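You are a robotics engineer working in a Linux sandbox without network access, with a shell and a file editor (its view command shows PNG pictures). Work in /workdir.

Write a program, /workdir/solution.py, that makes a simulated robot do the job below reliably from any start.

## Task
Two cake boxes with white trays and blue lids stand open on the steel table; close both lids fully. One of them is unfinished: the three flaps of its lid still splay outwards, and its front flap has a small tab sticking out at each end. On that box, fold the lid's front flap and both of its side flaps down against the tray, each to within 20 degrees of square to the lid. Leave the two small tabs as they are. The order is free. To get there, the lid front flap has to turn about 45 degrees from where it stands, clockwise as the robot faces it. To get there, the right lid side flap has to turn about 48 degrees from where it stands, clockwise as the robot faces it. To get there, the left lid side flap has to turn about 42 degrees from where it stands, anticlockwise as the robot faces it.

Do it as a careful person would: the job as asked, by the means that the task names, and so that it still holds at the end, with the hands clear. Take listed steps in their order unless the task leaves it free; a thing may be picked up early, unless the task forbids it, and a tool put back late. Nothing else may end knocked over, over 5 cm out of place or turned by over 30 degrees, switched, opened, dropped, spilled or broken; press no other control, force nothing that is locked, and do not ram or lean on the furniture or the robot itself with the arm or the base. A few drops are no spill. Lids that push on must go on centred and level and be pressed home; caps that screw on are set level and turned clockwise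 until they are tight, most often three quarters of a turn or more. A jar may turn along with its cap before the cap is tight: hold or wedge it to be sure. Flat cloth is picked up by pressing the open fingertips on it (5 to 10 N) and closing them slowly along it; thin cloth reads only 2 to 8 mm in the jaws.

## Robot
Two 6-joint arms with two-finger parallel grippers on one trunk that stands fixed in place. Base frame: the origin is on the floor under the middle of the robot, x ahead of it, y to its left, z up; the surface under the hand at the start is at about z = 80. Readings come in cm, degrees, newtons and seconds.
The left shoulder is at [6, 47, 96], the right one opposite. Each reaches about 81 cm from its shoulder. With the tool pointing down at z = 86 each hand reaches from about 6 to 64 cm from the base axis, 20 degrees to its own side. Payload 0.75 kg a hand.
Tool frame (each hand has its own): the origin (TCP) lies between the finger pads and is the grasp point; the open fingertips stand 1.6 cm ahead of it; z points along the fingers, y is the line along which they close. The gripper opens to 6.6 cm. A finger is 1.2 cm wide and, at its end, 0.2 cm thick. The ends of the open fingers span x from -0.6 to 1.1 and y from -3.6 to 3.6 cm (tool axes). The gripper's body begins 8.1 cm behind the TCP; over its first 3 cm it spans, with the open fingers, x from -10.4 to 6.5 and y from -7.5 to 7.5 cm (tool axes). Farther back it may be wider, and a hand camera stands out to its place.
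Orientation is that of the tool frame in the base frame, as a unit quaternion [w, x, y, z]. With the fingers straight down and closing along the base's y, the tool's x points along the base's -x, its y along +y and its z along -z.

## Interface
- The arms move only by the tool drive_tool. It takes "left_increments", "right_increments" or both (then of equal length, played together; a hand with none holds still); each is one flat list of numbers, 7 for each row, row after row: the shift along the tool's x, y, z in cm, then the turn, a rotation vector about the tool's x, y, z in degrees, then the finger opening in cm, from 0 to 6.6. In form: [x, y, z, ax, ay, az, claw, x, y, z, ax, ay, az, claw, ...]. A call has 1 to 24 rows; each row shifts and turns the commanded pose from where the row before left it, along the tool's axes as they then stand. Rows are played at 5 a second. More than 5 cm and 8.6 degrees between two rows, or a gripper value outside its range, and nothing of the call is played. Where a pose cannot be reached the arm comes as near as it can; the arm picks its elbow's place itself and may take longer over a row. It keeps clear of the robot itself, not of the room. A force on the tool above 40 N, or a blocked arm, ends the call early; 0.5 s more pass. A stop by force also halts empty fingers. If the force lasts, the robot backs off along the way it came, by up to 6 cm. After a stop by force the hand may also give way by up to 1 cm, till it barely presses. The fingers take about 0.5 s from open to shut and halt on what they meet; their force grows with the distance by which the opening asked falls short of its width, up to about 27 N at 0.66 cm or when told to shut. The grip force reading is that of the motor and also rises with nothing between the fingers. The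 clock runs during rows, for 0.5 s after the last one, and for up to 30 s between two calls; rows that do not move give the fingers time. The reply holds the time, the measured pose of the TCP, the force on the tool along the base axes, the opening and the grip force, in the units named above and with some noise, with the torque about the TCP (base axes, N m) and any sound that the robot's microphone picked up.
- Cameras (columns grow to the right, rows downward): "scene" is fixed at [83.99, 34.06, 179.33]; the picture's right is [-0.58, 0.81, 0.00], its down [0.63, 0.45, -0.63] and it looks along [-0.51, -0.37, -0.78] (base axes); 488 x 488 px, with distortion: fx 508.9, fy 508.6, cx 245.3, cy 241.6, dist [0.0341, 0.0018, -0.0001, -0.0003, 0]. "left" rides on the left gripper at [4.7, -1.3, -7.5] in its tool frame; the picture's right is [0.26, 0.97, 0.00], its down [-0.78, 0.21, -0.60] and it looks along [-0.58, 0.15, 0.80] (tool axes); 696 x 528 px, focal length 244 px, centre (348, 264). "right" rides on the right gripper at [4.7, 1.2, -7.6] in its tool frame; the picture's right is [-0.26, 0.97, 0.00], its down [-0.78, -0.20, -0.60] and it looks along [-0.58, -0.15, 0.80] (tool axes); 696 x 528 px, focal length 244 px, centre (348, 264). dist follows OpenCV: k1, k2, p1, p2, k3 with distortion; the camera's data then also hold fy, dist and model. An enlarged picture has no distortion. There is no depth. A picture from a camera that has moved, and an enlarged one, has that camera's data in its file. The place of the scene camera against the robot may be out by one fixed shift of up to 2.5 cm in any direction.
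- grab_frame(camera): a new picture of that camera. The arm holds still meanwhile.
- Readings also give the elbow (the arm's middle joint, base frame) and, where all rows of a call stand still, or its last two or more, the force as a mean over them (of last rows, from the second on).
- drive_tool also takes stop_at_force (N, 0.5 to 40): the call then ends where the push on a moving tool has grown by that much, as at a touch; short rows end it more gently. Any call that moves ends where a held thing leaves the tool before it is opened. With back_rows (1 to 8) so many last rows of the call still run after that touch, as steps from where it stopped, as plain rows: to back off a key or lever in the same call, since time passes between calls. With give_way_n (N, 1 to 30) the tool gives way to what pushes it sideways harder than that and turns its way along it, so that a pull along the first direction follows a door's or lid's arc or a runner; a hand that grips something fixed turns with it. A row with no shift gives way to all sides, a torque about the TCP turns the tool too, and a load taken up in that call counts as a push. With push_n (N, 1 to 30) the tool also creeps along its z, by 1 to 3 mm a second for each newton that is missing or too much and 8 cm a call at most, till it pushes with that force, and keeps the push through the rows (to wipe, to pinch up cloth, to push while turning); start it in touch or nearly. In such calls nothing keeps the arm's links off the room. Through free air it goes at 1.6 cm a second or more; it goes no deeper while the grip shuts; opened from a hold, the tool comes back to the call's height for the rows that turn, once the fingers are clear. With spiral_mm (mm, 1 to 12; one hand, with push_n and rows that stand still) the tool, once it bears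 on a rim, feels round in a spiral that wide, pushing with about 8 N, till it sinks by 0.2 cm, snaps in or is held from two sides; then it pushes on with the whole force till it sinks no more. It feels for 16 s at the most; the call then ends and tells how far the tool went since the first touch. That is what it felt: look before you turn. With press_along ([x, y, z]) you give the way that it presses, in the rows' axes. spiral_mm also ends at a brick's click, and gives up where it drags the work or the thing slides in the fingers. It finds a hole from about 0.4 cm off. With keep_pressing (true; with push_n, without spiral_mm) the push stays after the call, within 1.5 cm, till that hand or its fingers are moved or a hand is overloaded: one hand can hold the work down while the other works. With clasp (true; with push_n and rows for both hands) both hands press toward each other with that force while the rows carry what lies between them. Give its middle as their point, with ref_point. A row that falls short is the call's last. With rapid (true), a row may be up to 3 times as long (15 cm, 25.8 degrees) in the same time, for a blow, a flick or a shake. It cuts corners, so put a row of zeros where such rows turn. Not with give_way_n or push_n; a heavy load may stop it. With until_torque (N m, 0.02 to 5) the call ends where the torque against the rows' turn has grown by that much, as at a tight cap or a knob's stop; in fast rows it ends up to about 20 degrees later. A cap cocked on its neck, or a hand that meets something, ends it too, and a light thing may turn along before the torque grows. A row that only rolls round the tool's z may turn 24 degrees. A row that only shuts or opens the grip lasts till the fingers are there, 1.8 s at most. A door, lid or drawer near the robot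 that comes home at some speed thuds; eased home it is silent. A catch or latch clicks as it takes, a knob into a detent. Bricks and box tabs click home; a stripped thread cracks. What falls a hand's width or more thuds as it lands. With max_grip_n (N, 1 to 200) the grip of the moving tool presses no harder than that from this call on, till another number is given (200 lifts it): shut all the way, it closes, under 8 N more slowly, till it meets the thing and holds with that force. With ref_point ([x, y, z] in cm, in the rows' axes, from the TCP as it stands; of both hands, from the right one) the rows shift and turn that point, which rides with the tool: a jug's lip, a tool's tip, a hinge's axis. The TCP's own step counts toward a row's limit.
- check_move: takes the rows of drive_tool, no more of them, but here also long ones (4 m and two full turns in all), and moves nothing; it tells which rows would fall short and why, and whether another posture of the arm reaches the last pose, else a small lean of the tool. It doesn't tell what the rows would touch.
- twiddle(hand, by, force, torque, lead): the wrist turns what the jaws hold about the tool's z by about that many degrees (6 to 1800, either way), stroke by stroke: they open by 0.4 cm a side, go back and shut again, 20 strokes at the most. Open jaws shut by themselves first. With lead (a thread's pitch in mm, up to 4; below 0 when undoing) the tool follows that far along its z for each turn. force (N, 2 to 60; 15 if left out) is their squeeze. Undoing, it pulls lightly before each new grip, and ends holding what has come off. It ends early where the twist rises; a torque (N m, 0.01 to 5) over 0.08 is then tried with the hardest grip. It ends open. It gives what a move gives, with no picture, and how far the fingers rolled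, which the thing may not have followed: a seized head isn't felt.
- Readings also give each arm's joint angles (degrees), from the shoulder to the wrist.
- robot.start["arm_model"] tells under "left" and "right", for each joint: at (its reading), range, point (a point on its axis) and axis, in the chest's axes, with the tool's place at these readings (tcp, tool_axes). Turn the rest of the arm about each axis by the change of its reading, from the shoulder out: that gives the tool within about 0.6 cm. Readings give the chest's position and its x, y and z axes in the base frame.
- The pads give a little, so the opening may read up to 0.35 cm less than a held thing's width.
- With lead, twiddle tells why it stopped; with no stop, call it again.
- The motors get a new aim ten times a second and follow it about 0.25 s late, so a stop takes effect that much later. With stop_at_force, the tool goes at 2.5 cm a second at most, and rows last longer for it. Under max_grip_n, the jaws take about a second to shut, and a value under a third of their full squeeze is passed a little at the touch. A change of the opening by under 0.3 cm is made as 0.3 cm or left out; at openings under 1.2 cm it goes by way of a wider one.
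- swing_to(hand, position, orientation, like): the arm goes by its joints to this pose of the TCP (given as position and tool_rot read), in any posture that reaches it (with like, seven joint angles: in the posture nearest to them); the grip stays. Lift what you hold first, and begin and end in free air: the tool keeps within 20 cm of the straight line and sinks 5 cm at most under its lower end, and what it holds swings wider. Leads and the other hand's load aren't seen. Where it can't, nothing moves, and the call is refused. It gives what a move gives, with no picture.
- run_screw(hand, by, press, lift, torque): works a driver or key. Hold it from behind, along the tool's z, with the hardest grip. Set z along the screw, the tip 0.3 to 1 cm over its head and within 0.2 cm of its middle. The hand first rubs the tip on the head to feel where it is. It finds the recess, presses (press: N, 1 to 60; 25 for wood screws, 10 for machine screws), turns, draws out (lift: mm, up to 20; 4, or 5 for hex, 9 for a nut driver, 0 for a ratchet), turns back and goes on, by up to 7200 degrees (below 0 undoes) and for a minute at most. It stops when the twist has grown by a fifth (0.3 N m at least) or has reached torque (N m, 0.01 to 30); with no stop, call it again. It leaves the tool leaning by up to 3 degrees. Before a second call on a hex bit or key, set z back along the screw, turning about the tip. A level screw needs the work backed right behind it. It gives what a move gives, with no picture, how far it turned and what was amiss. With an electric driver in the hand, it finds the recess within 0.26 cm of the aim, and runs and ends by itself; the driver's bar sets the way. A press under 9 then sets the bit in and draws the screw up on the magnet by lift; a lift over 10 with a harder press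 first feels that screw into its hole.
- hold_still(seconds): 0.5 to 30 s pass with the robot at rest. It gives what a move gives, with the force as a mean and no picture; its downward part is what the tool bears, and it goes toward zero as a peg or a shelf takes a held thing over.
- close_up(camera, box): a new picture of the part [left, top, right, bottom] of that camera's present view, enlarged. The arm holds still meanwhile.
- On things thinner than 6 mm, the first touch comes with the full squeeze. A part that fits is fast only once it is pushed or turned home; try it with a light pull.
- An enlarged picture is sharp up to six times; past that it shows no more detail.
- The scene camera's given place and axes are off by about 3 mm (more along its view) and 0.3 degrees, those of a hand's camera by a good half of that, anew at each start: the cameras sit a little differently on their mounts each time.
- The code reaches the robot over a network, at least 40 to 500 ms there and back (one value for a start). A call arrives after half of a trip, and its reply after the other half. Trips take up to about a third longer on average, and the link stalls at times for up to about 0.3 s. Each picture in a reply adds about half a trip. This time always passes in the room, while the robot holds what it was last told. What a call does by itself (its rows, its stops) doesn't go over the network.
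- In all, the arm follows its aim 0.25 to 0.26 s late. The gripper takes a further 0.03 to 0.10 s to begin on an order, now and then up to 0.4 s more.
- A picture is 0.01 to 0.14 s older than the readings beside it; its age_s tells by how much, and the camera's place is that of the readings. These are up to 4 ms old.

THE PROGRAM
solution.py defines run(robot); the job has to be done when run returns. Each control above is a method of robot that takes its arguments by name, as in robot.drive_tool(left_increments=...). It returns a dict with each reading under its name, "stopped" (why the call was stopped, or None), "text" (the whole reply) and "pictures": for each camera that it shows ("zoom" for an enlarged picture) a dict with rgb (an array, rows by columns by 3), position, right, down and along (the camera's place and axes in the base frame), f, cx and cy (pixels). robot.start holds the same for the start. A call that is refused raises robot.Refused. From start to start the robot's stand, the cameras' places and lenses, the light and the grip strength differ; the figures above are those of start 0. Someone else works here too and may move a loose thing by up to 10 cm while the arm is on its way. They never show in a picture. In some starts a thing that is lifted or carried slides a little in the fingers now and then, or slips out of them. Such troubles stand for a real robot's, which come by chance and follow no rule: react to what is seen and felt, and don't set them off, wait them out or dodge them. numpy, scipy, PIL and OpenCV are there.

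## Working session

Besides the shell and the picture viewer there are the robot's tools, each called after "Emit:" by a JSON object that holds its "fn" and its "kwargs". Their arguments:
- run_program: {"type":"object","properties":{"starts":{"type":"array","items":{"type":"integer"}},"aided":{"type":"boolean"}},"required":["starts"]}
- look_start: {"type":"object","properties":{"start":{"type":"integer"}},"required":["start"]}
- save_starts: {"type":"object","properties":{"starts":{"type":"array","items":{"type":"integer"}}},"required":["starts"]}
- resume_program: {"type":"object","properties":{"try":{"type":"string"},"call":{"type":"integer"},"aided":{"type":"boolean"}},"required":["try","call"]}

Start 0 reads:
t: 0.0
left_position: [39.7, 47.0, 113.33]
left_tool_rot: [-0.005, -0.001, 1.0, 0.001]
left_contact_force: [-0.8, 0.7, -0.2]
left_ft_torque: [0.02, -0.01, 0.03]
left_grip_width: 6.6
left_grip_force: 0.0
left_joint angles: [0.1, -2.3, 0.0, 78.6, -0.1, 104.3, 0.1]
left_elbow: [10.78, 47.0, 126.21]
right_position: [29.84, -19.14, 113.71]
right_tool_rot: [-0.003, 0.0, 1.0, -0.004]
right_contact_force: [-0.8, 0.2, 1.0]
right_ft_torque: [0.02, -0.02, -0.02]
right_grip_width: 6.6
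right_grip_force: 0.0
right_joint angles: [49.4, 3.9, 0.0, 70.3, 0.0, 106.3, 49.3]
right_elbow: [11.19, -40.9, 125.49]
chest position: [0.01, -0.0, 96.01]
chest axes: [[1.0, 0.0, 0.0], [0.0, 1.0, 0.0], [0.0, 0.0, 1.0]]
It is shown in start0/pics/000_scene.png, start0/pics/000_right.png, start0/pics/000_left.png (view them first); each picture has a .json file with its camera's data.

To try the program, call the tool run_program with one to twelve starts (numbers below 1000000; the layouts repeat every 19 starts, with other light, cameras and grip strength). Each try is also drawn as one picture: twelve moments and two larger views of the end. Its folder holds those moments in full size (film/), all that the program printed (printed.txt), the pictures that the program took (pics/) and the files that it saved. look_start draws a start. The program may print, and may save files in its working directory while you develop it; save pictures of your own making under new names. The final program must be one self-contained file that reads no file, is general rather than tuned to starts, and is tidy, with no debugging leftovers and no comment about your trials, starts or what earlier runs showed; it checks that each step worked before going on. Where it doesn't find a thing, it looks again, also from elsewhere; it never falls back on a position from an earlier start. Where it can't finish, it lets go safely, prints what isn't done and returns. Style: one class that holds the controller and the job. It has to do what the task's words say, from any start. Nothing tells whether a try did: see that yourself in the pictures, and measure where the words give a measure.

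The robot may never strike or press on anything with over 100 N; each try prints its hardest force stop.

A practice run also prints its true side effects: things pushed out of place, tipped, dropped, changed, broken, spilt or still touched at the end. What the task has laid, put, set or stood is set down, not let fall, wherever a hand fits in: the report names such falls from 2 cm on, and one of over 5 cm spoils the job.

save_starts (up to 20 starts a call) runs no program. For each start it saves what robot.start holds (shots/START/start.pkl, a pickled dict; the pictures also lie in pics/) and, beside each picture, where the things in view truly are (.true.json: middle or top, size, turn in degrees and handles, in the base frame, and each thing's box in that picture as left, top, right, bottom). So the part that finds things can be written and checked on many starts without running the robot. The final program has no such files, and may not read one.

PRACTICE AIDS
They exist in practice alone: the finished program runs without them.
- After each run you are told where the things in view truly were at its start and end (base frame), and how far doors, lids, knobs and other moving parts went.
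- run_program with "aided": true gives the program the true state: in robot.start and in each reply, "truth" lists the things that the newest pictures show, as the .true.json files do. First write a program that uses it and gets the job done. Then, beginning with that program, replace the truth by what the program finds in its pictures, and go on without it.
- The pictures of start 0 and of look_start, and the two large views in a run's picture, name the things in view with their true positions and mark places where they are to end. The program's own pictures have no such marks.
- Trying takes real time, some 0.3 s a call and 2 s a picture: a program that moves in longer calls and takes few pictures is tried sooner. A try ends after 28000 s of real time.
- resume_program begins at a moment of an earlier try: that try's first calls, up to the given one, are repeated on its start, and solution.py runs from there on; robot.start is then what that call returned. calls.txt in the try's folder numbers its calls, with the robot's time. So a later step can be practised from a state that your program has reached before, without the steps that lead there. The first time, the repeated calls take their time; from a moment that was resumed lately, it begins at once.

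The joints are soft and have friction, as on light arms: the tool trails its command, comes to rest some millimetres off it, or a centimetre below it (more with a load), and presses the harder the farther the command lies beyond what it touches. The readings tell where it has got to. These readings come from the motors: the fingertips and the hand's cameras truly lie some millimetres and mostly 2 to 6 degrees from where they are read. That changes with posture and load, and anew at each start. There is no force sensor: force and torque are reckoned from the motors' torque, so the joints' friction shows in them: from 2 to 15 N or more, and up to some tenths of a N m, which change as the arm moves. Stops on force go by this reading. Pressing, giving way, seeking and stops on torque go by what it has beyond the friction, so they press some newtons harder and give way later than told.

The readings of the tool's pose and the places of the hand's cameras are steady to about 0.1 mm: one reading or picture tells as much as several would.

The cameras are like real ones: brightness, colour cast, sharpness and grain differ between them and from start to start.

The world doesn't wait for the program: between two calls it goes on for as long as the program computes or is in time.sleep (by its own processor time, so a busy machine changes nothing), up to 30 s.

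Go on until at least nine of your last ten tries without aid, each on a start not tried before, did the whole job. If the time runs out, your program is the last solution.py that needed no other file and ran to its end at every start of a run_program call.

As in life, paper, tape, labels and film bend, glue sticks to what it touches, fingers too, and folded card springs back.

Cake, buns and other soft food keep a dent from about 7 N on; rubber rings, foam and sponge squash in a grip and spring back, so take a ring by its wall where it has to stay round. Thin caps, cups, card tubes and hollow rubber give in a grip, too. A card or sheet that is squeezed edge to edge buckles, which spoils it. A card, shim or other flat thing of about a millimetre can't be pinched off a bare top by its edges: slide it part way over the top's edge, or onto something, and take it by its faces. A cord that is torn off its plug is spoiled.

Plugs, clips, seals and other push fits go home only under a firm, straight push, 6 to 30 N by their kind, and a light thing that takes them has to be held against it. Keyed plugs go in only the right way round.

```bash
cd /workdir; ls -laR . | head -50; cat start0/pics/*.json | head -150; nproc; free -g
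```

```text
.:
total 16
drwxr-xr-x  4 agent agent 4096 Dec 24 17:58 .
drwxr-xr-x 22 root  root  4096 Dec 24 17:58 ..
drwxr-xr-x  2 agent agent 4096 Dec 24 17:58 pics
drwxr-xr-x  3 agent agent 4096 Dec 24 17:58 start0

./pics:
total 8
drwxr-xr-x 2 agent agent 4096 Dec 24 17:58 .
drwxr-xr-x 4 agent agent 4096 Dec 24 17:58 ..

./start0:
total 12
drwxr-xr-x 3 agent agent 4096 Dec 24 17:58 .
drwxr-xr-x 4 agent agent 4096 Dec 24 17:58 ..
drwxr-xr-x 2 agent agent 4096 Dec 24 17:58 pics

./start0/pics:
total 1228
drwxr-xr-x 2 agent agent   4096 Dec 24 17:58 .
drwxr-xr-x 3 agent agent   4096 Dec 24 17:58 ..
-rw-r--r-- 1 agent agent    194 Jan  1  1970 000_left.json
-rw-r--r-- 1 agent agent 436050 Jan  1  1970 000_left.png
-rw-r--r-- 1 agent agent    196 Jan  1  1970 000_right.json
-rw-r--r-- 1 agent agent 454180 Jan  1  1970 000_right.png
-rw-r--r-- 1 agent agent    275 Jan  1  1970 000_scene.json
-rw-r--r-- 1 agent agent 340943 Jan  1  1970 000_scene.png
{"position": [35.06, 45.73, 120.85], "right": [-0.2581, 0.9662, 0.0029], "down": [0.7812, 0.2069, 0.589], "along": [0.5685, 0.1543, -0.8081], "f": 244.3, "cx": 348.0, "cy": 264.0, "age_s": 0.04}{"position": [25.21, -17.81, 121.3], "right": [0.2553, 0.9668, -0.01], "down": [0.7794, -0.1997, 0.5939], "along": [0.5722, -0.1594, -0.8044], "f": 244.3, "cx": 348.0, "cy": 264.0, "age_s": 0.038}{"position": [83.99, 34.06, 179.33], "right": [-0.5838, 0.8119, 0.0], "down": [0.6319, 0.4544, -0.6279], "along": [-0.5098, -0.3666, -0.7783], "f": 508.9, "cx": 245.3, "cy": 241.6, "fy": 508.6, "dist": [0.0341, 0.0018, -0.0001, -0.0003, 0], "model": "radial", "age_s": 0.094}2
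               total        used        free      shared  buff/cache   available
Mem:               3           0           3           0           0           3
Swap:              0           0           0
```

View /workdir/start0/pics/000_scene.png

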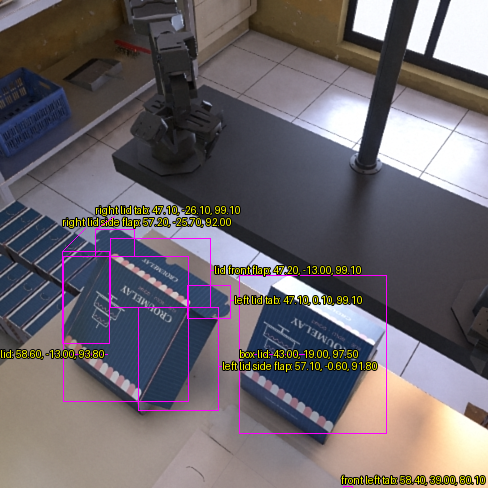

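View /workdir/start0/pics/000_right.png

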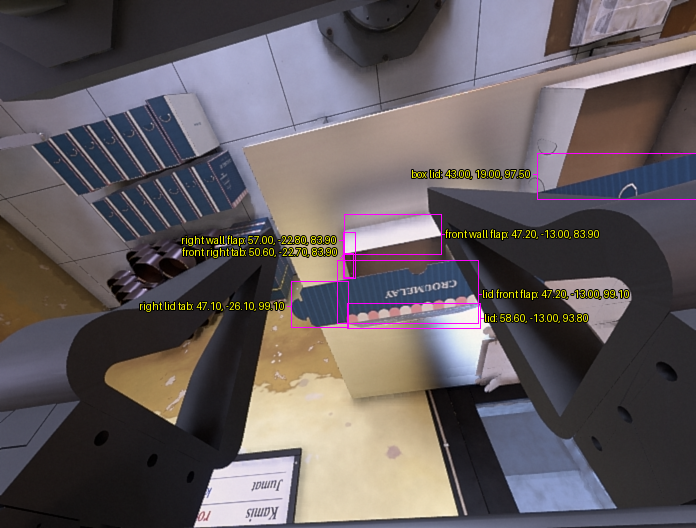

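View /workdir/start0/pics/000_left.png

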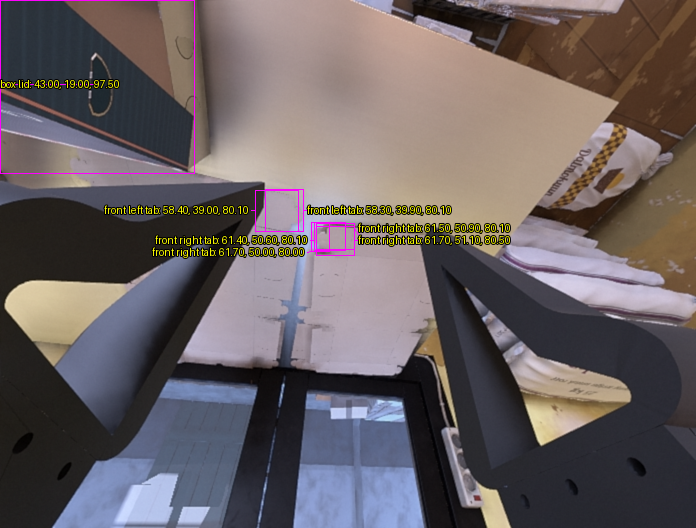

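Emit:
{"fn": "save_starts", "kwargs": {"starts": [0,1,2,3,4,5,6,7,8,9,10,11,12,13,14,15,16,17,18]}}

```text
shots/0: start.pkl, pics/000_scene.true.json, pics/000_right.true.json, pics/000_left.true.json
shots/1: start.pkl, pics/000_scene.true.json, pics/000_right.true.json, pics/000_left.true.json
shots/2: start.pkl, pics/000_scene.true.json, pics/000_right.true.json, pics/000_left.true.json
shots/3: start.pkl, pics/000_scene.true.json, pics/000_right.true.json, pics/000_left.true.json
shots/4: start.pkl, pics/000_scene.true.json, pics/000_right.true.json, pics/000_left.true.json
shots/5: start.pkl, pics/000_scene.true.json, pics/000_right.true.json, pics/000_left.true.json
shots/6: start.pkl, pics/000_scene.true.json, pics/000_right.true.json, pics/000_left.true.json
shots/7: start.pkl, pics/000_scene.true.json, pics/000_right.true.json, pics/000_left.true.json
shots/8: start.pkl, pics/000_scene.true.json, pics/000_right.true.json, pics/000_left.true.json
shots/9: start.pkl, pics/000_scene.true.json, pics/000_right.true.json, pics/000_left.true.json
shots/10: start.pkl, pics/000_scene.true.json, pics/000_right.true.json, pics/000_left.true.json
shots/11: start.pkl, pics/000_scene.true.json, pics/000_right.true.json, pics/000_left.true.json
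shots/12: start.pkl, pics/000_scene.true.json, pics/000_right.true.json, pics/000_left.true.json
shots/13: start.pkl, pics/000_scene.true.json, pics/000_right.true.json, pics/000_left.true.json
shots/14: start.pkl, pics/000_scene.true.json, pics/000_right.true.json, pics/000_left.true.json
shots/15: start.pkl, pics/000_scene.true.json, pics/000_right.true.json, pics/000_left.true.json
shots/16: start.pkl, pics/000_scene.true.json, pics/000_right.true.json, pics/000_left.true.json
shots/17: start.pkl, pics/000_scene.true.json, pics/000_right.true.json, pics/000_left.true.json
shots/18: start.pkl, pics/000_scene.true.json, pics/000_right.true.json, pics/000_left.true.json
```

```bash
cd /workdir; ls shots/0 shots/0/pics; for f in shots/0/pics/*.true.json; do echo $f; python3 -c "
import json,sys
d=json.load(open('$f'))
if isinstance(d,dict):
    for k,v in d.items():
        if isinstance(v,list):
            print(k)
            for x in v: print('  ',x)
        else: print(k,v)
else:
    for x in d: print(x)
"; done; python3 -c "
import pickle
d=pickle.load(open('shots/0/start.pkl','rb'))
for k,v in d.items():
    if k=='pictures':
        for c,p in v.items(): print(c,{a:(b if a!='rgb' else b.shape) for a,b in p.items()})
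    else: print(k,':',v)
"
```

```text
shots/0:
pics
start.pkl

shots/0/pics:
000_left.json
000_left.png
000_left.true.json
000_right.json
000_right.png
000_right.true.json
000_scene.json
000_scene.png
000_scene.true.json
shots/0/pics/000_left.true.json
time_s 0.0
things
   {'name': 'box lid', 'centre': [43.0, 19.0, 97.5], 'handles': [[36.3, 19.0, 102.5]], 'moves': 'turns', 'axis': [0.0, 1.0, 0.0], 'pivot': [50.8, 19.0, 88.0], 'now': 59.6, 'shut_open': [0.0, 110.0], 'box': [0, 0, 194, 173]}
   {'name': 'lid', 'centre': [58.6, -13.0, 93.8], 'handles': [[51.2, -13.0, 99.2]], 'moves': 'turns', 'axis': [0.0, -1.0, 0.0], 'pivot': [66.7, -13.0, 88.0], 'now': 53.1, 'shut_open': [90.0, 0.0]}
   {'name': 'lid front flap', 'centre': [47.2, -13.0, 99.1], 'handles': [[44.6, -13.0, 98.7]], 'moves': 'turns', 'axis': [0.0, -1.0, 0.0], 'pivot': [50.6, -13.0, 99.7], 'now': 45.0, 'shut_open': [90.0, 0.0]}
   {'name': 'right lid side flap', 'centre': [57.2, -25.7, 92.0], 'handles': [[56.2, -27.6, 90.5]], 'moves': 'turns', 'axis': [0.81, 0.0, -0.59], 'pivot': [58.6, -23.1, 93.8], 'now': 42.0, 'shut_open': [90.0, 0.0]}
   {'name': 'left lid side flap', 'centre': [57.1, -0.6, 91.8], 'handles': [[56.0, 1.2, 90.2]], 'moves': 'turns', 'axis': [-0.81, 0.0, 0.59], 'pivot': [58.6, -2.9, 93.8], 'now': 48.0, 'shut_open': [90.0, 0.0]}
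   {'name': 'right lid tab', 'centre': [47.1, -26.1, 99.1], 'handles': [[47.2, -29.1, 99.1]], 'moves': 'turns', 'axis': [0.99, 0.0, 0.16], 'pivot': [47.2, -23.0, 99.1], 'now': 0.0, 'shut_open': [90.0, 0.0]}
   {'name': 'left lid tab', 'centre': [47.1, 0.1, 99.1], 'handles': [[47.2, 3.1, 99.1]], 'moves': 'turns', 'axis': [-0.99, 0.0, -0.16], 'pivot': [47.2, -3.0, 99.1], 'now': 0.0, 'shut_open': [90.0, 0.0]}
   {'name': 'front wall flap', 'centre': [47.2, -13.0, 83.9], 'handles': [[47.2, -13.0, 87.0]], 'moves': 'turns', 'axis': [0.0, 1.0, 0.0], 'pivot': [47.2, -13.0, 80.0], 'now': 90.0, 'shut_open': [90.0, 0.0]}
   {'name': 'front right tab', 'centre': [50.6, -22.7, 83.9], 'handles': [[54.1, -22.7, 83.9]], 'moves': 'turns', 'axis': [0.0, 0.0, 1.0], 'pivot': [47.2, -22.7, 83.9], 'now': 90.0, 'shut_open': [90.0, 0.0]}
   {'name': 'front left tab', 'centre': [58.3, 39.9, 80.1], 'handles': [[58.3, 43.3, 80.1]], 'moves': 'turns', 'axis': [1.0, 0.0, 0.0], 'pivot': [58.4, 36.4, 80.1], 'now': 0.0, 'shut_open': [90.0, 0.0], 'box': [265, 189, 303, 231]}
   {'name': 'front left tab', 'centre': [58.4, 39.0, 80.1], 'handles': [[58.4, 42.5, 80.1]], 'moves': 'turns', 'axis': [1.0, 0.0, 0.0], 'pivot': [58.4, 35.6, 80.1], 'now': 0.0, 'shut_open': [90.0, 0.0], 'box': [255, 190, 298, 231]}
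   {'name': 'front right tab', 'centre': [61.7, 51.1, 80.5], 'handles': [[62.0, 48.1, 80.5]], 'moves': 'turns', 'axis': [-0.99, -0.12, 0.09], 'pivot': [61.3, 54.2, 80.5], 'now': -0.0, 'shut_open': [90.0, 0.0], 'box': [316, 226, 354, 255]}
   {'name': 'front right tab', 'centre': [61.5, 50.9, 80.1], 'handles': [[61.7, 47.9, 80.1]], 'moves': 'turns', 'axis': [-1.0, -0.08, 0.0], 'pivot': [61.2, 54.0, 80.1], 'now': 0.0, 'shut_open': [90.0, 0.0], 'box': [316, 223, 354, 249]}
   {'name': 'front right tab', 'centre': [61.4, 50.6, 80.1], 'handles': [[61.6, 47.6, 80.1]], 'moves': 'turns', 'axis': [-1.0, -0.04, 0.0], 'pivot': [61.3, 53.7, 80.1], 'now': 0.0, 'shut_open': [90.0, 0.0], 'box': [314, 222, 345, 250]}
   {'name': 'front right tab', 'centre': [61.7, 50.0, 80.0], 'handles': [[61.8, 47.0, 80.0]], 'moves': 'turns', 'axis': [-1.0, -0.02, 0.0], 'pivot': [61.7, 53.1, 80.0], 'now': 0.0, 'shut_open': [90.0, 0.0], 'box': [311, 222, 329, 251]}
   {'name': 'right wall flap', 'centre': [57.0, -22.8, 83.9], 'handles': [[57.0, -22.8, 87.0]], 'moves': 'turns', 'axis': [-1.0, 0.0, 0.0], 'pivot': [57.0, -22.8, 80.0], 'now': 90.0, 'shut_open': [90.0, 0.0]}
shots/0/pics/000_right.true.json
time_s 0.0
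things
   {'name': 'box lid', 'centre': [43.0, 19.0, 97.5], 'handles': [[36.3, 19.0, 102.5]], 'moves': 'turns', 'axis': [0.0, 1.0, 0.0], 'pivot': [50.8, 19.0, 88.0], 'now': 59.6, 'shut_open': [0.0, 110.0], 'box': [537, 153, 696, 199]}
   {'name': 'lid', 'centre': [58.6, -13.0, 93.8], 'handles': [[51.2, -13.0, 99.2]], 'moves': 'turns', 'axis': [0.0, -1.0, 0.0], 'pivot': [66.7, -13.0, 88.0], 'now': 53.1, 'shut_open': [90.0, 0.0], 'box': [347, 303, 480, 328]}
   {'name': 'lid front flap', 'centre': [47.2, -13.0, 99.1], 'handles': [[44.6, -13.0, 98.7]], 'moves': 'turns', 'axis': [0.0, -1.0, 0.0], 'pivot': [50.6, -13.0, 99.7], 'now': 45.0, 'shut_open': [90.0, 0.0], 'box': [337, 260, 478, 323]}
   {'name': 'right lid side flap', 'centre': [57.2, -25.7, 92.0], 'handles': [[56.2, -27.6, 90.5]], 'moves': 'turns', 'axis': [0.81, 0.0, -0.59], 'pivot': [58.6, -23.1, 93.8], 'now': 42.0, 'shut_open': [90.0, 0.0]}
   {'name': 'left lid side flap', 'centre': [57.1, -0.6, 91.8], 'handles': [[56.0, 1.2, 90.2]], 'moves': 'turns', 'axis': [-0.81, 0.0, 0.59], 'pivot': [58.6, -2.9, 93.8], 'now': 48.0, 'shut_open': [90.0, 0.0]}
   {'name': 'right lid tab', 'centre': [47.1, -26.1, 99.1], 'handles': [[47.2, -29.1, 99.1]], 'moves': 'turns', 'axis': [0.99, 0.0, 0.16], 'pivot': [47.2, -23.0, 99.1], 'now': 0.0, 'shut_open': [90.0, 0.0], 'box': [291, 281, 348, 327]}
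   {'name': 'left lid tab', 'centre': [47.1, 0.1, 99.1], 'handles': [[47.2, 3.1, 99.1]], 'moves': 'turns', 'axis': [-0.99, 0.0, -0.16], 'pivot': [47.2, -3.0, 99.1], 'now': 0.0, 'shut_open': [90.0, 0.0]}
   {'name': 'front wall flap', 'centre': [47.2, -13.0, 83.9], 'handles': [[47.2, -13.0, 87.0]], 'moves': 'turns', 'axis': [0.0, 1.0, 0.0], 'pivot': [47.2, -13.0, 80.0], 'now': 90.0, 'shut_open': [90.0, 0.0], 'box': [344, 214, 441, 254]}
   {'name': 'front right tab', 'centre': [50.6, -22.7, 83.9], 'handles': [[54.1, -22.7, 83.9]], 'moves': 'turns', 'axis': [0.0, 0.0, 1.0], 'pivot': [47.2, -22.7, 83.9], 'now': 90.0, 'shut_open': [90.0, 0.0], 'box': [344, 253, 353, 277]}
   {'name': 'front left tab', 'centre': [58.3, 39.9, 80.1], 'handles': [[58.3, 43.3, 80.1]], 'moves': 'turns', 'axis': [1.0, 0.0, 0.0], 'pivot': [58.4, 36.4, 80.1], 'now': 0.0, 'shut_open': [90.0, 0.0]}
   {'name': 'front left tab', 'centre': [58.4, 39.0, 80.1], 'handles': [[58.4, 42.5, 80.1]], 'moves': 'turns', 'axis': [1.0, 0.0, 0.0], 'pivot': [58.4, 35.6, 80.1], 'now': 0.0, 'shut_open': [90.0, 0.0]}
   {'name': 'front right tab', 'centre': [61.7, 51.1, 80.5], 'handles': [[62.0, 48.1, 80.5]], 'moves': 'turns', 'axis': [-0.99, -0.12, 0.09], 'pivot': [61.3, 54.2, 80.5], 'now': -0.0, 'shut_open': [90.0, 0.0]}
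   {'name': 'front right tab', 'centre': [61.5, 50.9, 80.1], 'handles': [[61.7, 47.9, 80.1]], 'moves': 'turns', 'axis': [-1.0, -0.08, 0.0], 'pivot': [61.2, 54.0, 80.1], 'now': 0.0, 'shut_open': [90.0, 0.0]}
   {'name': 'front right tab', 'centre': [61.4, 50.6, 80.1], 'handles': [[61.6, 47.6, 80.1]], 'moves': 'turns', 'axis': [-1.0, -0.04, 0.0], 'pivot': [61.3, 53.7, 80.1], 'now': 0.0, 'shut_open': [90.0, 0.0]}
   {'name': 'front right tab', 'centre': [61.7, 50.0, 80.0], 'handles': [[61.8, 47.0, 80.0]], 'moves': 'turns', 'axis': [-1.0, -0.02, 0.0], 'pivot': [61.7, 53.1, 80.0], 'now': 0.0, 'shut_open': [90.0, 0.0]}
   {'name': 'right wall flap', 'centre': [57.0, -22.8, 83.9], 'handles': [[57.0, -22.8, 87.0]], 'moves': 'turns', 'axis': [-1.0, 0.0, 0.0], 'pivot': [57.0, -22.8, 80.0], 'now': 90.0, 'shut_open': [90.0, 0.0], 'box': [343, 232, 355, 278]}
shots/0/pics/000_scene.true.json
time_s 0.0
things
   {'name': 'box lid', 'centre': [43.0, 19.0, 97.5], 'handles': [[36.3, 19.0, 102.5]], 'moves': 'turns', 'axis': [0.0, 1.0, 0.0], 'pivot': [50.8, 19.0, 88.0], 'now': 59.6, 'shut_open': [0.0, 110.0], 'box': [239, 275, 386, 433]}
   {'name': 'lid', 'centre': [58.6, -13.0, 93.8], 'handles': [[51.2, -13.0, 99.2]], 'moves': 'turns', 'axis': [0.0, -1.0, 0.0], 'pivot': [66.7, -13.0, 88.0], 'now': 53.1, 'shut_open': [90.0, 0.0], 'box': [63, 256, 188, 401]}
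   {'name': 'lid front flap', 'centre': [47.2, -13.0, 99.1], 'handles': [[44.6, -13.0, 98.7]], 'moves': 'turns', 'axis': [0.0, -1.0, 0.0], 'pivot': [50.6, -13.0, 99.7], 'now': 45.0, 'shut_open': [90.0, 0.0], 'box': [110, 238, 210, 307]}
   {'name': 'right lid side flap', 'centre': [57.2, -25.7, 92.0], 'handles': [[56.2, -27.6, 90.5]], 'moves': 'turns', 'axis': [0.81, 0.0, -0.59], 'pivot': [58.6, -23.1, 93.8], 'now': 42.0, 'shut_open': [90.0, 0.0], 'box': [62, 251, 109, 343]}
   {'name': 'left lid side flap', 'centre': [57.1, -0.6, 91.8], 'handles': [[56.0, 1.2, 90.2]], 'moves': 'turns', 'axis': [-0.81, 0.0, 0.59], 'pivot': [58.6, -2.9, 93.8], 'now': 48.0, 'shut_open': [90.0, 0.0], 'box': [138, 307, 218, 410]}
   {'name': 'right lid tab', 'centre': [47.1, -26.1, 99.1], 'handles': [[47.2, -29.1, 99.1]], 'moves': 'turns', 'axis': [0.99, 0.0, 0.16], 'pivot': [47.2, -23.0, 99.1], 'now': 0.0, 'shut_open': [90.0, 0.0], 'box': [95, 229, 134, 256]}
   {'name': 'left lid tab', 'centre': [47.1, 0.1, 99.1], 'handles': [[47.2, 3.1, 99.1]], 'moves': 'turns', 'axis': [-0.99, 0.0, -0.16], 'pivot': [47.2, -3.0, 99.1], 'now': 0.0, 'shut_open': [90.0, 0.0], 'box': [187, 285, 230, 318]}
   {'name': 'front wall flap', 'centre': [47.2, -13.0, 83.9], 'handles': [[47.2, -13.0, 87.0]], 'moves': 'turns', 'axis': [0.0, 1.0, 0.0], 'pivot': [47.2, -13.0, 80.0], 'now': 90.0, 'shut_open': [90.0, 0.0]}
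   {'name': 'front right tab', 'centre': [50.6, -22.7, 83.9], 'handles': [[54.1, -22.7, 83.9]], 'moves': 'turns', 'axis': [0.0, 0.0, 1.0], 'pivot': [47.2, -22.7, 83.9], 'now': 90.0, 'shut_open': [90.0, 0.0]}
   {'name': 'front left tab', 'centre': [58.3, 39.9, 80.1], 'handles': [[58.3, 43.3, 80.1]], 'moves': 'turns', 'axis': [1.0, 0.0, 0.0], 'pivot': [58.4, 36.4, 80.1], 'now': 0.0, 'shut_open': [90.0, 0.0]}
   {'name': 'front left tab', 'centre': [58.4, 39.0, 80.1], 'handles': [[58.4, 42.5, 80.1]], 'moves': 'turns', 'axis': [1.0, 0.0, 0.0], 'pivot': [58.4, 35.6, 80.1], 'now': 0.0, 'shut_open': [90.0, 0.0], 'box': [343, 486, 352, 491]}
   {'name': 'front right tab', 'centre': [61.7, 51.1, 80.5], 'handles': [[62.0, 48.1, 80.5]], 'moves': 'turns', 'axis': [-0.99, -0.12, 0.09], 'pivot': [61.3, 54.2, 80.5], 'now': -0.0, 'shut_open': [90.0, 0.0]}
   {'name': 'front right tab', 'centre': [61.5, 50.9, 80.1], 'handles': [[61.7, 47.9, 80.1]], 'moves': 'turns', 'axis': [-1.0, -0.08, 0.0], 'pivot': [61.2, 54.0, 80.1], 'now': 0.0, 'shut_open': [90.0, 0.0]}
   {'name': 'front right tab', 'centre': [61.4, 50.6, 80.1], 'handles': [[61.6, 47.6, 80.1]], 'moves': 'turns', 'axis': [-1.0, -0.04, 0.0], 'pivot': [61.3, 53.7, 80.1], 'now': 0.0, 'shut_open': [90.0, 0.0]}
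   {'name': 'front right tab', 'centre': [61.7, 50.0, 80.0], 'handles': [[61.8, 47.0, 80.0]], 'moves': 'turns', 'axis': [-1.0, -0.02, 0.0], 'pivot': [61.7, 53.1, 80.0], 'now': 0.0, 'shut_open': [90.0, 0.0]}
   {'name': 'right wall flap', 'centre': [57.0, -22.8, 83.9], 'handles': [[57.0, -22.8, 87.0]], 'moves': 'turns', 'axis': [-1.0, 0.0, 0.0], 'pivot': [57.0, -22.8, 80.0], 'now': 90.0, 'shut_open': [90.0, 0.0]}
stopped : None
text : t: 0.0
left_position: [39.7, 47.0, 113.33]
left_tool_rot: [-0.005, -0.001, 1.0, 0.001]
left_contact_force: [-0.8, 0.7, -0.2]
left_ft_torque: [0.02, -0.01, 0.03]
left_grip_width: 6.6
left_grip_force: 0.0
left_joint angles: [0.1, -2.3, 0.0, 78.6, -0.1, 104.3, 0.1]
left_elbow: [10.78, 47.0, 126.21]
right_position: [29.84, -19.14, 113.71]
right_tool_rot: [-0.003, 0.0, 1.0, -0.004]
right_contact_force: [-0.8, 0.2, 1.0]
right_ft_torque: [0.02, -0.02, -0.02]
right_grip_width: 6.6
right_grip_force: 0.0
right_joint angles: [49.4, 3.9, 0.0, 70.3, 0.0, 106.3, 49.3]
right_elbow: [11.19, -40.9, 125.49]
chest position: [0.01, -0.0, 96.01]
chest axes: [[1.0, 0.0, 0.0], [0.0, 1.0, 0.0], [0.0, 0.0, 1.0]]
t : 0.0
left_position : [39.7, 47.0, 113.33]
left_tool_rot : [-0.005, -0.001, 1.0, 0.001]
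left_contact_force : [-0.8, 0.7, -0.2]
left_ft_torque : [0.02, -0.01, 0.03]
left_grip_width : 6.6
left_grip_force : 0.0
left_joint angles : [0.1, -2.3, 0.0, 78.6, -0.1, 104.3, 0.1]
left_elbow : [10.78, 47.0, 126.21]
right_position : [29.84, -19.14, 113.71]
right_tool_rot : [-0.003, 0.0, 1.0, -0.004]
right_contact_force : [-0.8, 0.2, 1.0]
right_ft_torque : [0.02, -0.02, -0.02]
right_grip_width : 6.6
right_grip_force : 0.0
right_joint angles : [49.4, 3.9, 0.0, 70.3, 0.0, 106.3, 49.3]
right_elbow : [11.19, -40.9, 125.49]
chest position : [0.01, -0.0, 96.01]
chest axes : [[1.0, 0.0, 0.0], [0.0, 1.0, 0.0], [0.0, 0.0, 1.0]]
scene {'position': array([ 83.99,  34.06, 179.33]), 'right': array([-0.5838,  0.8119,  0.    ]), 'down': array([ 0.6319,  0.4544, -0.6279]), 'along': array([-0.5098, -0.3666, -0.7783]), 'f': 508.9, 'cx': 245.3, 'cy': 241.6, 'fy': 508.6, 'dist': array([ 0.0341,  0.0018, -0.0001, -0.0003,  0.    ]), 'model': 'radial', 'age_s': 0.094, 'rgb': (488, 488, 3)}
right {'position': array([ 25.21, -17.81, 121.3 ]), 'right': array([ 0.2553,  0.9668, -0.01  ]), 'down': array([ 0.7794, -0.1997,  0.5939]), 'along': array([ 0.5722, -0.1594, -0.8044]), 'f': 244.3, 'cx': 348.0, 'cy': 264.0, 'age_s': 0.038, 'rgb': (528, 696, 3)}
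left {'position': array([ 35.06,  45.73, 120.85]), 'right': array([-0.2581,  0.9662,  0.0029]), 'down': array([0.7812, 0.2069, 0.589 ]), 'along': array([ 0.5685,  0.1543, -0.8081]), 'f': 244.3, 'cx': 348.0, 'cy': 264.0, 'age_s': 0.04, 'rgb': (528, 696, 3)}
arm_model : {'left': {'at': [0.08, -2.27, 0.0, 78.62, -0.11, 104.28, 0.15], 'range': [[-175.0, 175.0], [-104.0, 70.0], [0.0, 0.0], [2.0, 178.0], [-175.0, 175.0], [-105.0, 126.0], [-175.0, 175.0]], 'point': [[6.0, 47.0, -4.81], [6.0, 47.0, 0.0], [6.0, 47.0, 0.0], [10.76, 46.99, 30.21], [30.2, 46.96, 34.93], [39.92, 46.95, 37.29], [39.8, 46.97, 26.82]], 'axis': [[0.0, 0.0, -1.0], [0.0015, 1.0, 0.0], [0.0, 0.0, 0.0], [0.0015, 1.0, 0.0], [-0.9718, 0.0014, -0.236], [0.001, 1.0, 0.0019], [0.011, -0.0019, 0.9999]], 'slides': [False, False, False, False, False, False, False], 'tcp': [39.71, 46.99, 17.32], 'tool_axes': [[-0.9999, -0.0024, 0.0102], [-0.0024, 1.0, 0.0019], [-0.0102, 0.0019, -0.9999]]}, 'right': {'at': [49.43, 3.9, 0.0, 70.31, 0.01, 106.35, 49.35], 'range': [[-175.0, 175.0], [-104.0, 70.0], [0.0, 0.0], [2.0, 178.0], [-175.0, 175.0], [-105.0, 126.0], [-175.0, 175.0]], 'point': [[6.0, -47.0, -4.8], [6.0, -47.0, 0.0], [6.0, -47.0, 0.0], [11.19, -40.94, 29.53], [23.71, -26.32, 34.97], [29.97, -19.01, 37.69], [29.9, -19.08, 27.21]], 'axis': [[0.0, 0.0, 1.0], [-0.7596, 0.6504, 0.0], [0.0, 0.0, 0.0], [-0.7596, 0.6504, 0.0], [0.6259, 0.7309, 0.2721], [-0.7596, 0.6503, 0.0002], [-0.0065, -0.0073, -1.0]], 'slides': [False, False, False, False, False, False, False], 'tcp': [29.85, -19.15, 17.71], 'tool_axes': [[-1.0, -0.0006, 0.0057], [-0.0007, 1.0, -0.0073], [-0.0057, -0.0073, -1.0]]}}
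```

```bash
cd /workdir; cat > summ.py <<'E'
import json,pickle,sys,glob,os
for s in sorted(int(x) for x in os.listdir('shots')):
    T={}
    for c in ('scene','left','right'):
        for t in json.load(open(f'shots/{s}/pics/000_{c}.true.json'))['things']:
            T.setdefault(t['name'],t)
    d=pickle.load(open(f'shots/{s}/start.pkl','rb'))
    print(s,'L',d['left_position'],'R',d['right_position'],'cam',d['pictures']['scene']['position'],d['pictures']['scene']['f'],d['pictures']['scene']['rgb'].shape, 'chest',d['chest position'])
    for n in ('box lid','lid','lid front flap','right lid side flap','left lid side flap'):
        t=T.get(n)
        if t: print('    ',n,t['centre'],'piv',t['pivot'],'ax',t['axis'],'now',t['now'])
E
python3 summ.py
python3 -c "
from PIL import Image
W=Image.new('RGB',(488*4,488*3))
for i in range(12):
    W.paste(Image.open(f'shots/{i}/pics/000_scene.png').resize((488,488)),(488*(i%4),488*(i//4)))
W.save('m_scene.png')
"
```

```text
0 L [39.7, 47.0, 113.33] R [29.84, -19.14, 113.71] cam [ 83.99  34.06 179.33] 508.9 (488, 488, 3) chest [0.01, -0.0, 96.01]
     box lid [43.0, 19.0, 97.5] piv [50.8, 19.0, 88.0] ax [0.0, 1.0, 0.0] now 59.6
     lid [58.6, -13.0, 93.8] piv [66.7, -13.0, 88.0] ax [0.0, -1.0, 0.0] now 53.1
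     lid front flap [47.2, -13.0, 99.1] piv [50.6, -13.0, 99.7] ax [0.0, -1.0, 0.0] now 45.0
     right lid side flap [57.2, -25.7, 92.0] piv [58.6, -23.1, 93.8] ax [0.81, 0.0, -0.59] now 42.0
     left lid side flap [57.1, -0.6, 91.8] piv [58.6, -2.9, 93.8] ax [-0.81, 0.0, 0.59] now 48.0
1 L [28.07, 7.5, 113.64] R [25.6, -13.58, 113.74] cam [ 72.28  52.72 201.52] 642.8 (488, 488, 3) chest [-0.01, 0.0, 96.01]
     box lid [38.0, 24.0, 97.5] piv [45.8, 24.0, 88.0] ax [0.0, 1.0, 0.0] now 59.6
     lid [53.6, -8.0, 93.8] piv [61.7, -8.0, 88.0] ax [0.0, -1.0, 0.0] now 53.1
     lid front flap [42.2, -8.0, 99.1] piv [45.6, -8.0, 99.7] ax [0.0, -1.0, 0.0] now 45.0
     right lid side flap [52.2, -20.7, 92.0] piv [53.6, -18.1, 93.8] ax [0.81, 0.0, -0.59] now 42.0
     left lid side flap [52.1, 4.4, 91.8] piv [53.6, 2.1, 93.8] ax [-0.81, 0.0, 0.59] now 48.0
2 L [26.11, 12.73, 113.71] R [26.64, -11.56, 113.66] cam [ 62.39  38.02 173.  ] 446.9 (488, 488, 3) chest [-0.02, -0.01, 95.99]
     box lid [38.0, 29.0, 97.5] piv [45.8, 29.0, 88.0] ax [0.0, 1.0, 0.0] now 59.6
     lid [53.6, -3.0, 93.8] piv [61.7, -3.0, 88.0] ax [0.0, -1.0, 0.0] now 53.1
     lid front flap [42.2, -3.0, 99.1] piv [45.6, -3.0, 99.7] ax [0.0, -1.0, 0.0] now 45.0
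     right lid side flap [52.2, -15.7, 92.0] piv [53.6, -13.1, 93.8] ax [0.81, 0.0, -0.59] now 42.0
     left lid side flap [52.1, 9.4, 91.8] piv [53.6, 7.1, 93.8] ax [-0.81, 0.0, 0.59] now 48.0
3 L [28.09, 7.42, 113.56] R [26.14, -12.47, 113.69] cam [ 66.05  42.81 166.73] 427.4 (488, 488, 3) chest [-0.0, 0.0, 96.01]
     box lid [43.0, 19.0, 97.5] piv [50.8, 19.0, 88.0] ax [0.0, 1.0, 0.0] now 59.6
     lid [58.6, -13.0, 93.8] piv [66.7, -13.0, 88.0] ax [0.0, -1.0, 0.0] now 53.1
     lid front flap [47.2, -13.0, 99.1] piv [50.6, -13.0, 99.7] ax [0.0, -1.0, 0.0] now 45.0
     right lid side flap [57.2, -25.7, 92.0] piv [58.6, -23.1, 93.8] ax [0.81, 0.0, -0.59] now 42.0
     left lid side flap [57.1, -0.6, 91.8] piv [58.6, -2.9, 93.8] ax [-0.81, 0.0, 0.59] now 48.0
4 L [26.96, 10.82, 113.62] R [26.57, -11.47, 116.19] cam [ 61.21  36.9  172.21] 426.6 (488, 488, 3) chest [-0.01, 0.01, 96.0]
     box lid [38.0, 24.0, 97.5] piv [45.8, 24.0, 88.0] ax [0.0, 1.0, 0.0] now 59.6
     lid [53.6, -8.0, 93.8] piv [61.7, -8.0, 88.0] ax [0.0, -1.0, 0.0] now 53.1
     lid front flap [42.2, -8.0, 99.1] piv [45.6, -8.0, 99.7] ax [0.0, -1.0, 0.0] now 45.0
     right lid side flap [52.2, -20.7, 92.0] piv [53.6, -18.1, 93.8] ax [0.81, 0.0, -0.59] now 42.0
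     left lid side flap [52.1, 4.4, 91.8] piv [53.6, 2.1, 93.8] ax [-0.81, 0.0, 0.59] now 48.0
5 L [25.91, 13.15, 113.65] R [28.02, -7.61, 113.62] cam [ 94.46   8.28 153.77] 530.0 (488, 488, 3) chest [-0.01, 0.0, 95.99]
     box lid [38.0, 29.0, 97.5] piv [45.8, 29.0, 88.0] ax [0.0, 1.0, 0.0] now 59.6
     lid [53.6, -3.0, 93.8] piv [61.7, -3.0, 88.0] ax [0.0, -1.0, 0.0] now 53.1
     lid front flap [42.2, -3.0, 99.1] piv [45.6, -3.0, 99.7] ax [0.0, -1.0, 0.0] now 45.0
     right lid side flap [52.2, -15.7, 92.0] piv [53.6, -13.1, 93.8] ax [0.81, 0.0, -0.59] now 42.0
     left lid side flap [52.1, 9.4, 91.8] piv [53.6, 7.1, 93.8] ax [-0.81, 0.0, 0.59] now 48.0
6 L [28.17, 7.16, 113.62] R [30.56, -17.91, 113.64] cam [ 87.63 -24.63 164.79] 547.6 (488, 488, 3) chest [0.01, -0.02, 96.0]
     box lid [43.0, 19.0, 97.5] piv [50.8, 19.0, 88.0] ax [0.0, 1.0, 0.0] now 59.6
     lid [58.6, -13.0, 93.8] piv [66.7, -13.0, 88.0] ax [0.0, -1.0, 0.0] now 53.1
     lid front flap [47.2, -13.0, 99.1] piv [50.6, -13.0, 99.7] ax [0.0, -1.0, 0.0] now 45.0
     right lid side flap [57.2, -25.7, 92.0] piv [58.6, -23.1, 93.8] ax [0.81, 0.0, -0.59] now 42.0
     left lid side flap [57.1, -0.6, 91.8] piv [58.6, -2.9, 93.8] ax [-0.81, 0.0, 0.59] now 48.0
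7 L [27.68, 8.78, 113.58] R [26.63, -11.58, 115.73] cam [ 61.32  67.5  196.27] 652.0 (488, 488, 3) chest [0.01, 0.0, 96.02]
     box lid [38.0, 24.0, 97.5] piv [45.8, 24.0, 88.0] ax [0.0, 1.0, 0.0] now 59.6
     lid [53.6, -8.0, 93.8] piv [61.7, -8.0, 88.0] ax [0.0, -1.0, 0.0] now 53.1
     lid front flap [42.2, -8.0, 99.1] piv [45.6, -8.0, 99.7] ax [0.0, -1.0, 0.0] now 45.0
     right lid side flap [52.2, -20.7, 92.0] piv [53.6, -18.1, 93.8] ax [0.81, 0.0, -0.59] now 42.0
     left lid side flap [52.1, 4.4, 91.8] piv [53.6, 2.1, 93.8] ax [-0.81, 0.0, 0.59] now 48.0
8 L [30.69, 17.67, 113.71] R [26.59, -11.56, 113.66] cam [ 86.48  59.8  191.41] 652.0 (488, 488, 3) chest [0.01, -0.0, 95.99]
     box lid [38.0, 29.0, 97.5] piv [45.8, 29.0, 88.0] ax [0.0, 1.0, 0.0] now 59.6
     lid [53.6, -3.0, 93.8] piv [61.7, -3.0, 88.0] ax [0.0, -1.0, 0.0] now 53.1
     lid front flap [42.2, -3.0, 99.1] piv [45.6, -3.0, 99.7] ax [0.0, -1.0, 0.0] now 45.0
     right lid side flap [52.2, -15.7, 92.0] piv [53.6, -13.1, 93.8] ax [0.81, 0.0, -0.59] now 42.0
     left lid side flap [52.1, 9.4, 91.8] piv [53.6, 7.1, 93.8] ax [-0.81, 0.0, 0.59] now 48.0
9 L [28.04, 7.71, 113.56] R [25.66, -13.46, 113.68] cam [ 78.28  79.4  232.95] 652.0 (488, 488, 3) chest [-0.0, -0.0, 96.02]
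     box lid [43.0, 19.0, 97.5] piv [50.8, 19.0, 88.0] ax [0.0, 1.0, 0.0] now 59.6
     lid [58.6, -13.0, 93.8] piv [66.7, -13.0, 88.0] ax [0.0, -1.0, 0.0] now 53.1
     lid front flap [47.2, -13.0, 99.1] piv [50.6, -13.0, 99.7] ax [0.0, -1.0, 0.0] now 45.0
     right lid side flap [57.2, -25.7, 92.0] piv [58.6, -23.1, 93.8] ax [0.81, 0.0, -0.59] now 42.0
     left lid side flap [57.1, -0.6, 91.8] piv [58.6, -2.9, 93.8] ax [-0.81, 0.0, 0.59] now 48.0
10 L [26.71, 11.35, 113.66] R [26.8, -11.11, 113.65] cam [ 57.03  67.55 197.67] 652.0 (488, 488, 3) chest [-0.0, -0.0, 95.99]
     box lid [38.0, 24.0, 97.5] piv [45.8, 24.0, 88.0] ax [0.0, 1.0, 0.0] now 59.6
     lid [53.6, -8.0, 93.8] piv [61.7, -8.0, 88.0] ax [0.0, -1.0, 0.0] now 53.1
     lid front flap [42.2, -8.0, 99.1] piv [45.6, -8.0, 99.7] ax [0.0, -1.0, 0.0] now 45.0
     right lid side flap [52.2, -20.7, 92.0] piv [53.6, -18.1, 93.8] ax [0.81, 0.0, -0.59] now 42.0
     left lid side flap [52.1, 4.4, 91.8] piv [53.6, 2.1, 93.8] ax [-0.81, 0.0, 0.59] now 48.0
11 L [30.93, 17.37, 113.67] R [28.17, -7.09, 113.57] cam [ 56.73  44.18 172.19] 446.0 (488, 488, 3) chest [0.01, -0.01, 95.97]
     box lid [38.0, 29.0, 97.5] piv [45.8, 29.0, 88.0] ax [0.0, 1.0, 0.0] now 59.6
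     lid [53.6, -3.0, 93.8] piv [61.7, -3.0, 88.0] ax [0.0, -1.0, 0.0] now 53.1
     lid front flap [42.2, -3.0, 99.1] piv [45.6, -3.0, 99.7] ax [0.0, -1.0, 0.0] now 45.0
     right lid side flap [52.2, -15.7, 92.0] piv [53.6, -13.1, 93.8] ax [0.81, 0.0, -0.59] now 42.0
     left lid side flap [52.1, 9.4, 91.8] piv [53.6, 7.1, 93.8] ax [-0.81, 0.0, 0.59] now 48.0
12 L [28.02, 7.75, 113.59] R [31.11, -17.0, 113.68] cam [ 90.02  11.24 159.25] 511.9 (488, 488, 3) chest [0.0, -0.0, 95.99]
     box lid [38.0, 24.0, 97.5] piv [45.8, 24.0, 88.0] ax [0.0, 1.0, 0.0] now 59.6
     lid [53.6, -8.0, 93.8] piv [61.7, -8.0, 88.0] ax [0.0, -1.0, 0.0] now 53.1
     lid front flap [42.2, -8.0, 99.1] piv [45.6, -8.0, 99.7] ax [0.0, -1.0, 0.0] now 45.0
     right lid side flap [52.2, -20.7, 92.0] piv [53.6, -18.1, 93.8] ax [0.81, 0.0, -0.59] now 42.0
     left lid side flap [52.1, 4.4, 91.8] piv [53.6, 2.1, 93.8] ax [-0.81, 0.0, 0.59] now 48.0
13 L [29.9, 18.96, 116.37] R [27.48, -9.38, 113.59] cam [ 92.77  21.7  153.36] 502.8 (488, 488, 3) chest [-0.0, -0.0, 96.01]
     box lid [38.0, 29.0, 97.5] piv [45.8, 29.0, 88.0] ax [0.0, 1.0, 0.0] now 59.6
     lid [53.6, -3.0, 93.8] piv [61.7, -3.0, 88.0] ax [0.0, -1.0, 0.0] now 53.1
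     lid front flap [42.2, -3.0, 99.1] piv [45.6, -3.0, 99.7] ax [0.0, -1.0, 0.0] now 45.0
     right lid side flap [52.2, -15.7, 92.0] piv [53.6, -13.1, 93.8] ax [0.81, 0.0, -0.59] now 42.0
     left lid side flap [52.1, 9.4, 91.8] piv [53.6, 7.1, 93.8] ax [-0.81, 0.0, 0.59] now 48.0
14 L [27.2, 10.16, 113.63] R [26.8, -11.03, 113.61] cam [ 48.6   47.6  170.18] 448.3 (488, 488, 3) chest [-0.01, -0.02, 96.01]
     box lid [38.0, 24.0, 97.5] piv [45.8, 24.0, 88.0] ax [0.0, 1.0, 0.0] now 59.6
     lid [53.6, -8.0, 93.8] piv [61.7, -8.0, 88.0] ax [0.0, -1.0, 0.0] now 53.1
     lid front flap [42.2, -8.0, 99.1] piv [45.6, -8.0, 99.7] ax [0.0, -1.0, 0.0] now 45.0
     left lid side flap [52.1, 4.4, 91.8] piv [53.6, 2.1, 93.8] ax [-0.81, 0.0, 0.59] now 48.0
15 L [29.92, 18.98, 113.7] R [27.49, -9.3, 113.57] cam [ 81.45  27.54 164.27] 498.8 (488, 488, 3) chest [-0.01, -0.02, 96.01]
     box lid [38.0, 29.0, 97.5] piv [45.8, 29.0, 88.0] ax [0.0, 1.0, 0.0] now 59.6
     lid [53.6, -3.0, 93.8] piv [61.7, -3.0, 88.0] ax [0.0, -1.0, 0.0] now 53.1
     lid front flap [42.2, -3.0, 99.1] piv [45.6, -3.0, 99.7] ax [0.0, -1.0, 0.0] now 45.0
     right lid side flap [52.2, -15.7, 92.0] piv [53.6, -13.1, 93.8] ax [0.81, 0.0, -0.59] now 42.0
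     left lid side flap [52.1, 9.4, 91.8] piv [53.6, 7.1, 93.8] ax [-0.81, 0.0, 0.59] now 48.0
16 L [26.23, 12.39, 113.64] R [30.92, -17.28, 113.71] cam [ 76.1   34.77 163.59] 531.0 (488, 488, 3) chest [-0.01, -0.0, 96.0]
     box lid [38.0, 24.0, 97.5] piv [45.8, 24.0, 88.0] ax [0.0, 1.0, 0.0] now 59.6
     lid [53.6, -8.0, 93.8] piv [61.7, -8.0, 88.0] ax [0.0, -1.0, 0.0] now 53.1
     lid front flap [42.2, -8.0, 99.1] piv [45.6, -8.0, 99.7] ax [0.0, -1.0, 0.0] now 45.0
     right lid side flap [52.2, -20.7, 92.0] piv [53.6, -18.1, 93.8] ax [0.81, 0.0, -0.59] now 42.0
     left lid side flap [52.1, 4.4, 91.8] piv [53.6, 2.1, 93.8] ax [-0.81, 0.0, 0.59] now 48.0
17 L [26.64, 11.62, 113.63] R [28.02, -7.61, 113.63] cam [ 82.59  25.91 163.8 ] 497.8 (488, 488, 3) chest [0.0, -0.01, 96.0]
     box lid [38.0, 29.0, 97.5] piv [45.8, 29.0, 88.0] ax [0.0, 1.0, 0.0] now 59.6
     lid [53.6, -3.0, 93.8] piv [61.7, -3.0, 88.0] ax [0.0, -1.0, 0.0] now 53.1
     lid front flap [42.2, -3.0, 99.1] piv [45.6, -3.0, 99.7] ax [0.0, -1.0, 0.0] now 45.0
     right lid side flap [52.2, -15.7, 92.0] piv [53.6, -13.1, 93.8] ax [0.81, 0.0, -0.59] now 42.0
     left lid side flap [52.1, 9.4, 91.8] piv [53.6, 7.1, 93.8] ax [-0.81, 0.0, 0.59] now 48.0
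18 L [25.86, 13.2, 113.69] R [26.53, -11.74, 113.67] cam [ 60.46  51.75 164.94] 453.0 (488, 488, 3) chest [0.02, 0.02, 95.99]
     box lid [38.0, 29.0, 97.5] piv [45.8, 29.0, 88.0] ax [0.0, 1.0, 0.0] now 59.6
     lid [53.6, -3.0, 93.8] piv [61.7, -3.0, 88.0] ax [0.0, -1.0, 0.0] now 53.1
     lid front flap [42.2, -3.0, 99.1] piv [45.6, -3.0, 99.7] ax [0.0, -1.0, 0.0] now 45.0
     right lid side flap [52.2, -15.7, 92.0] piv [53.6, -13.1, 93.8] ax [0.81, 0.0, -0.59] now 42.0
     left lid side flap [52.1, 9.4, 91.8] piv [53.6, 7.1, 93.8] ax [-0.81, 0.0, 0.59] now 48.0
```

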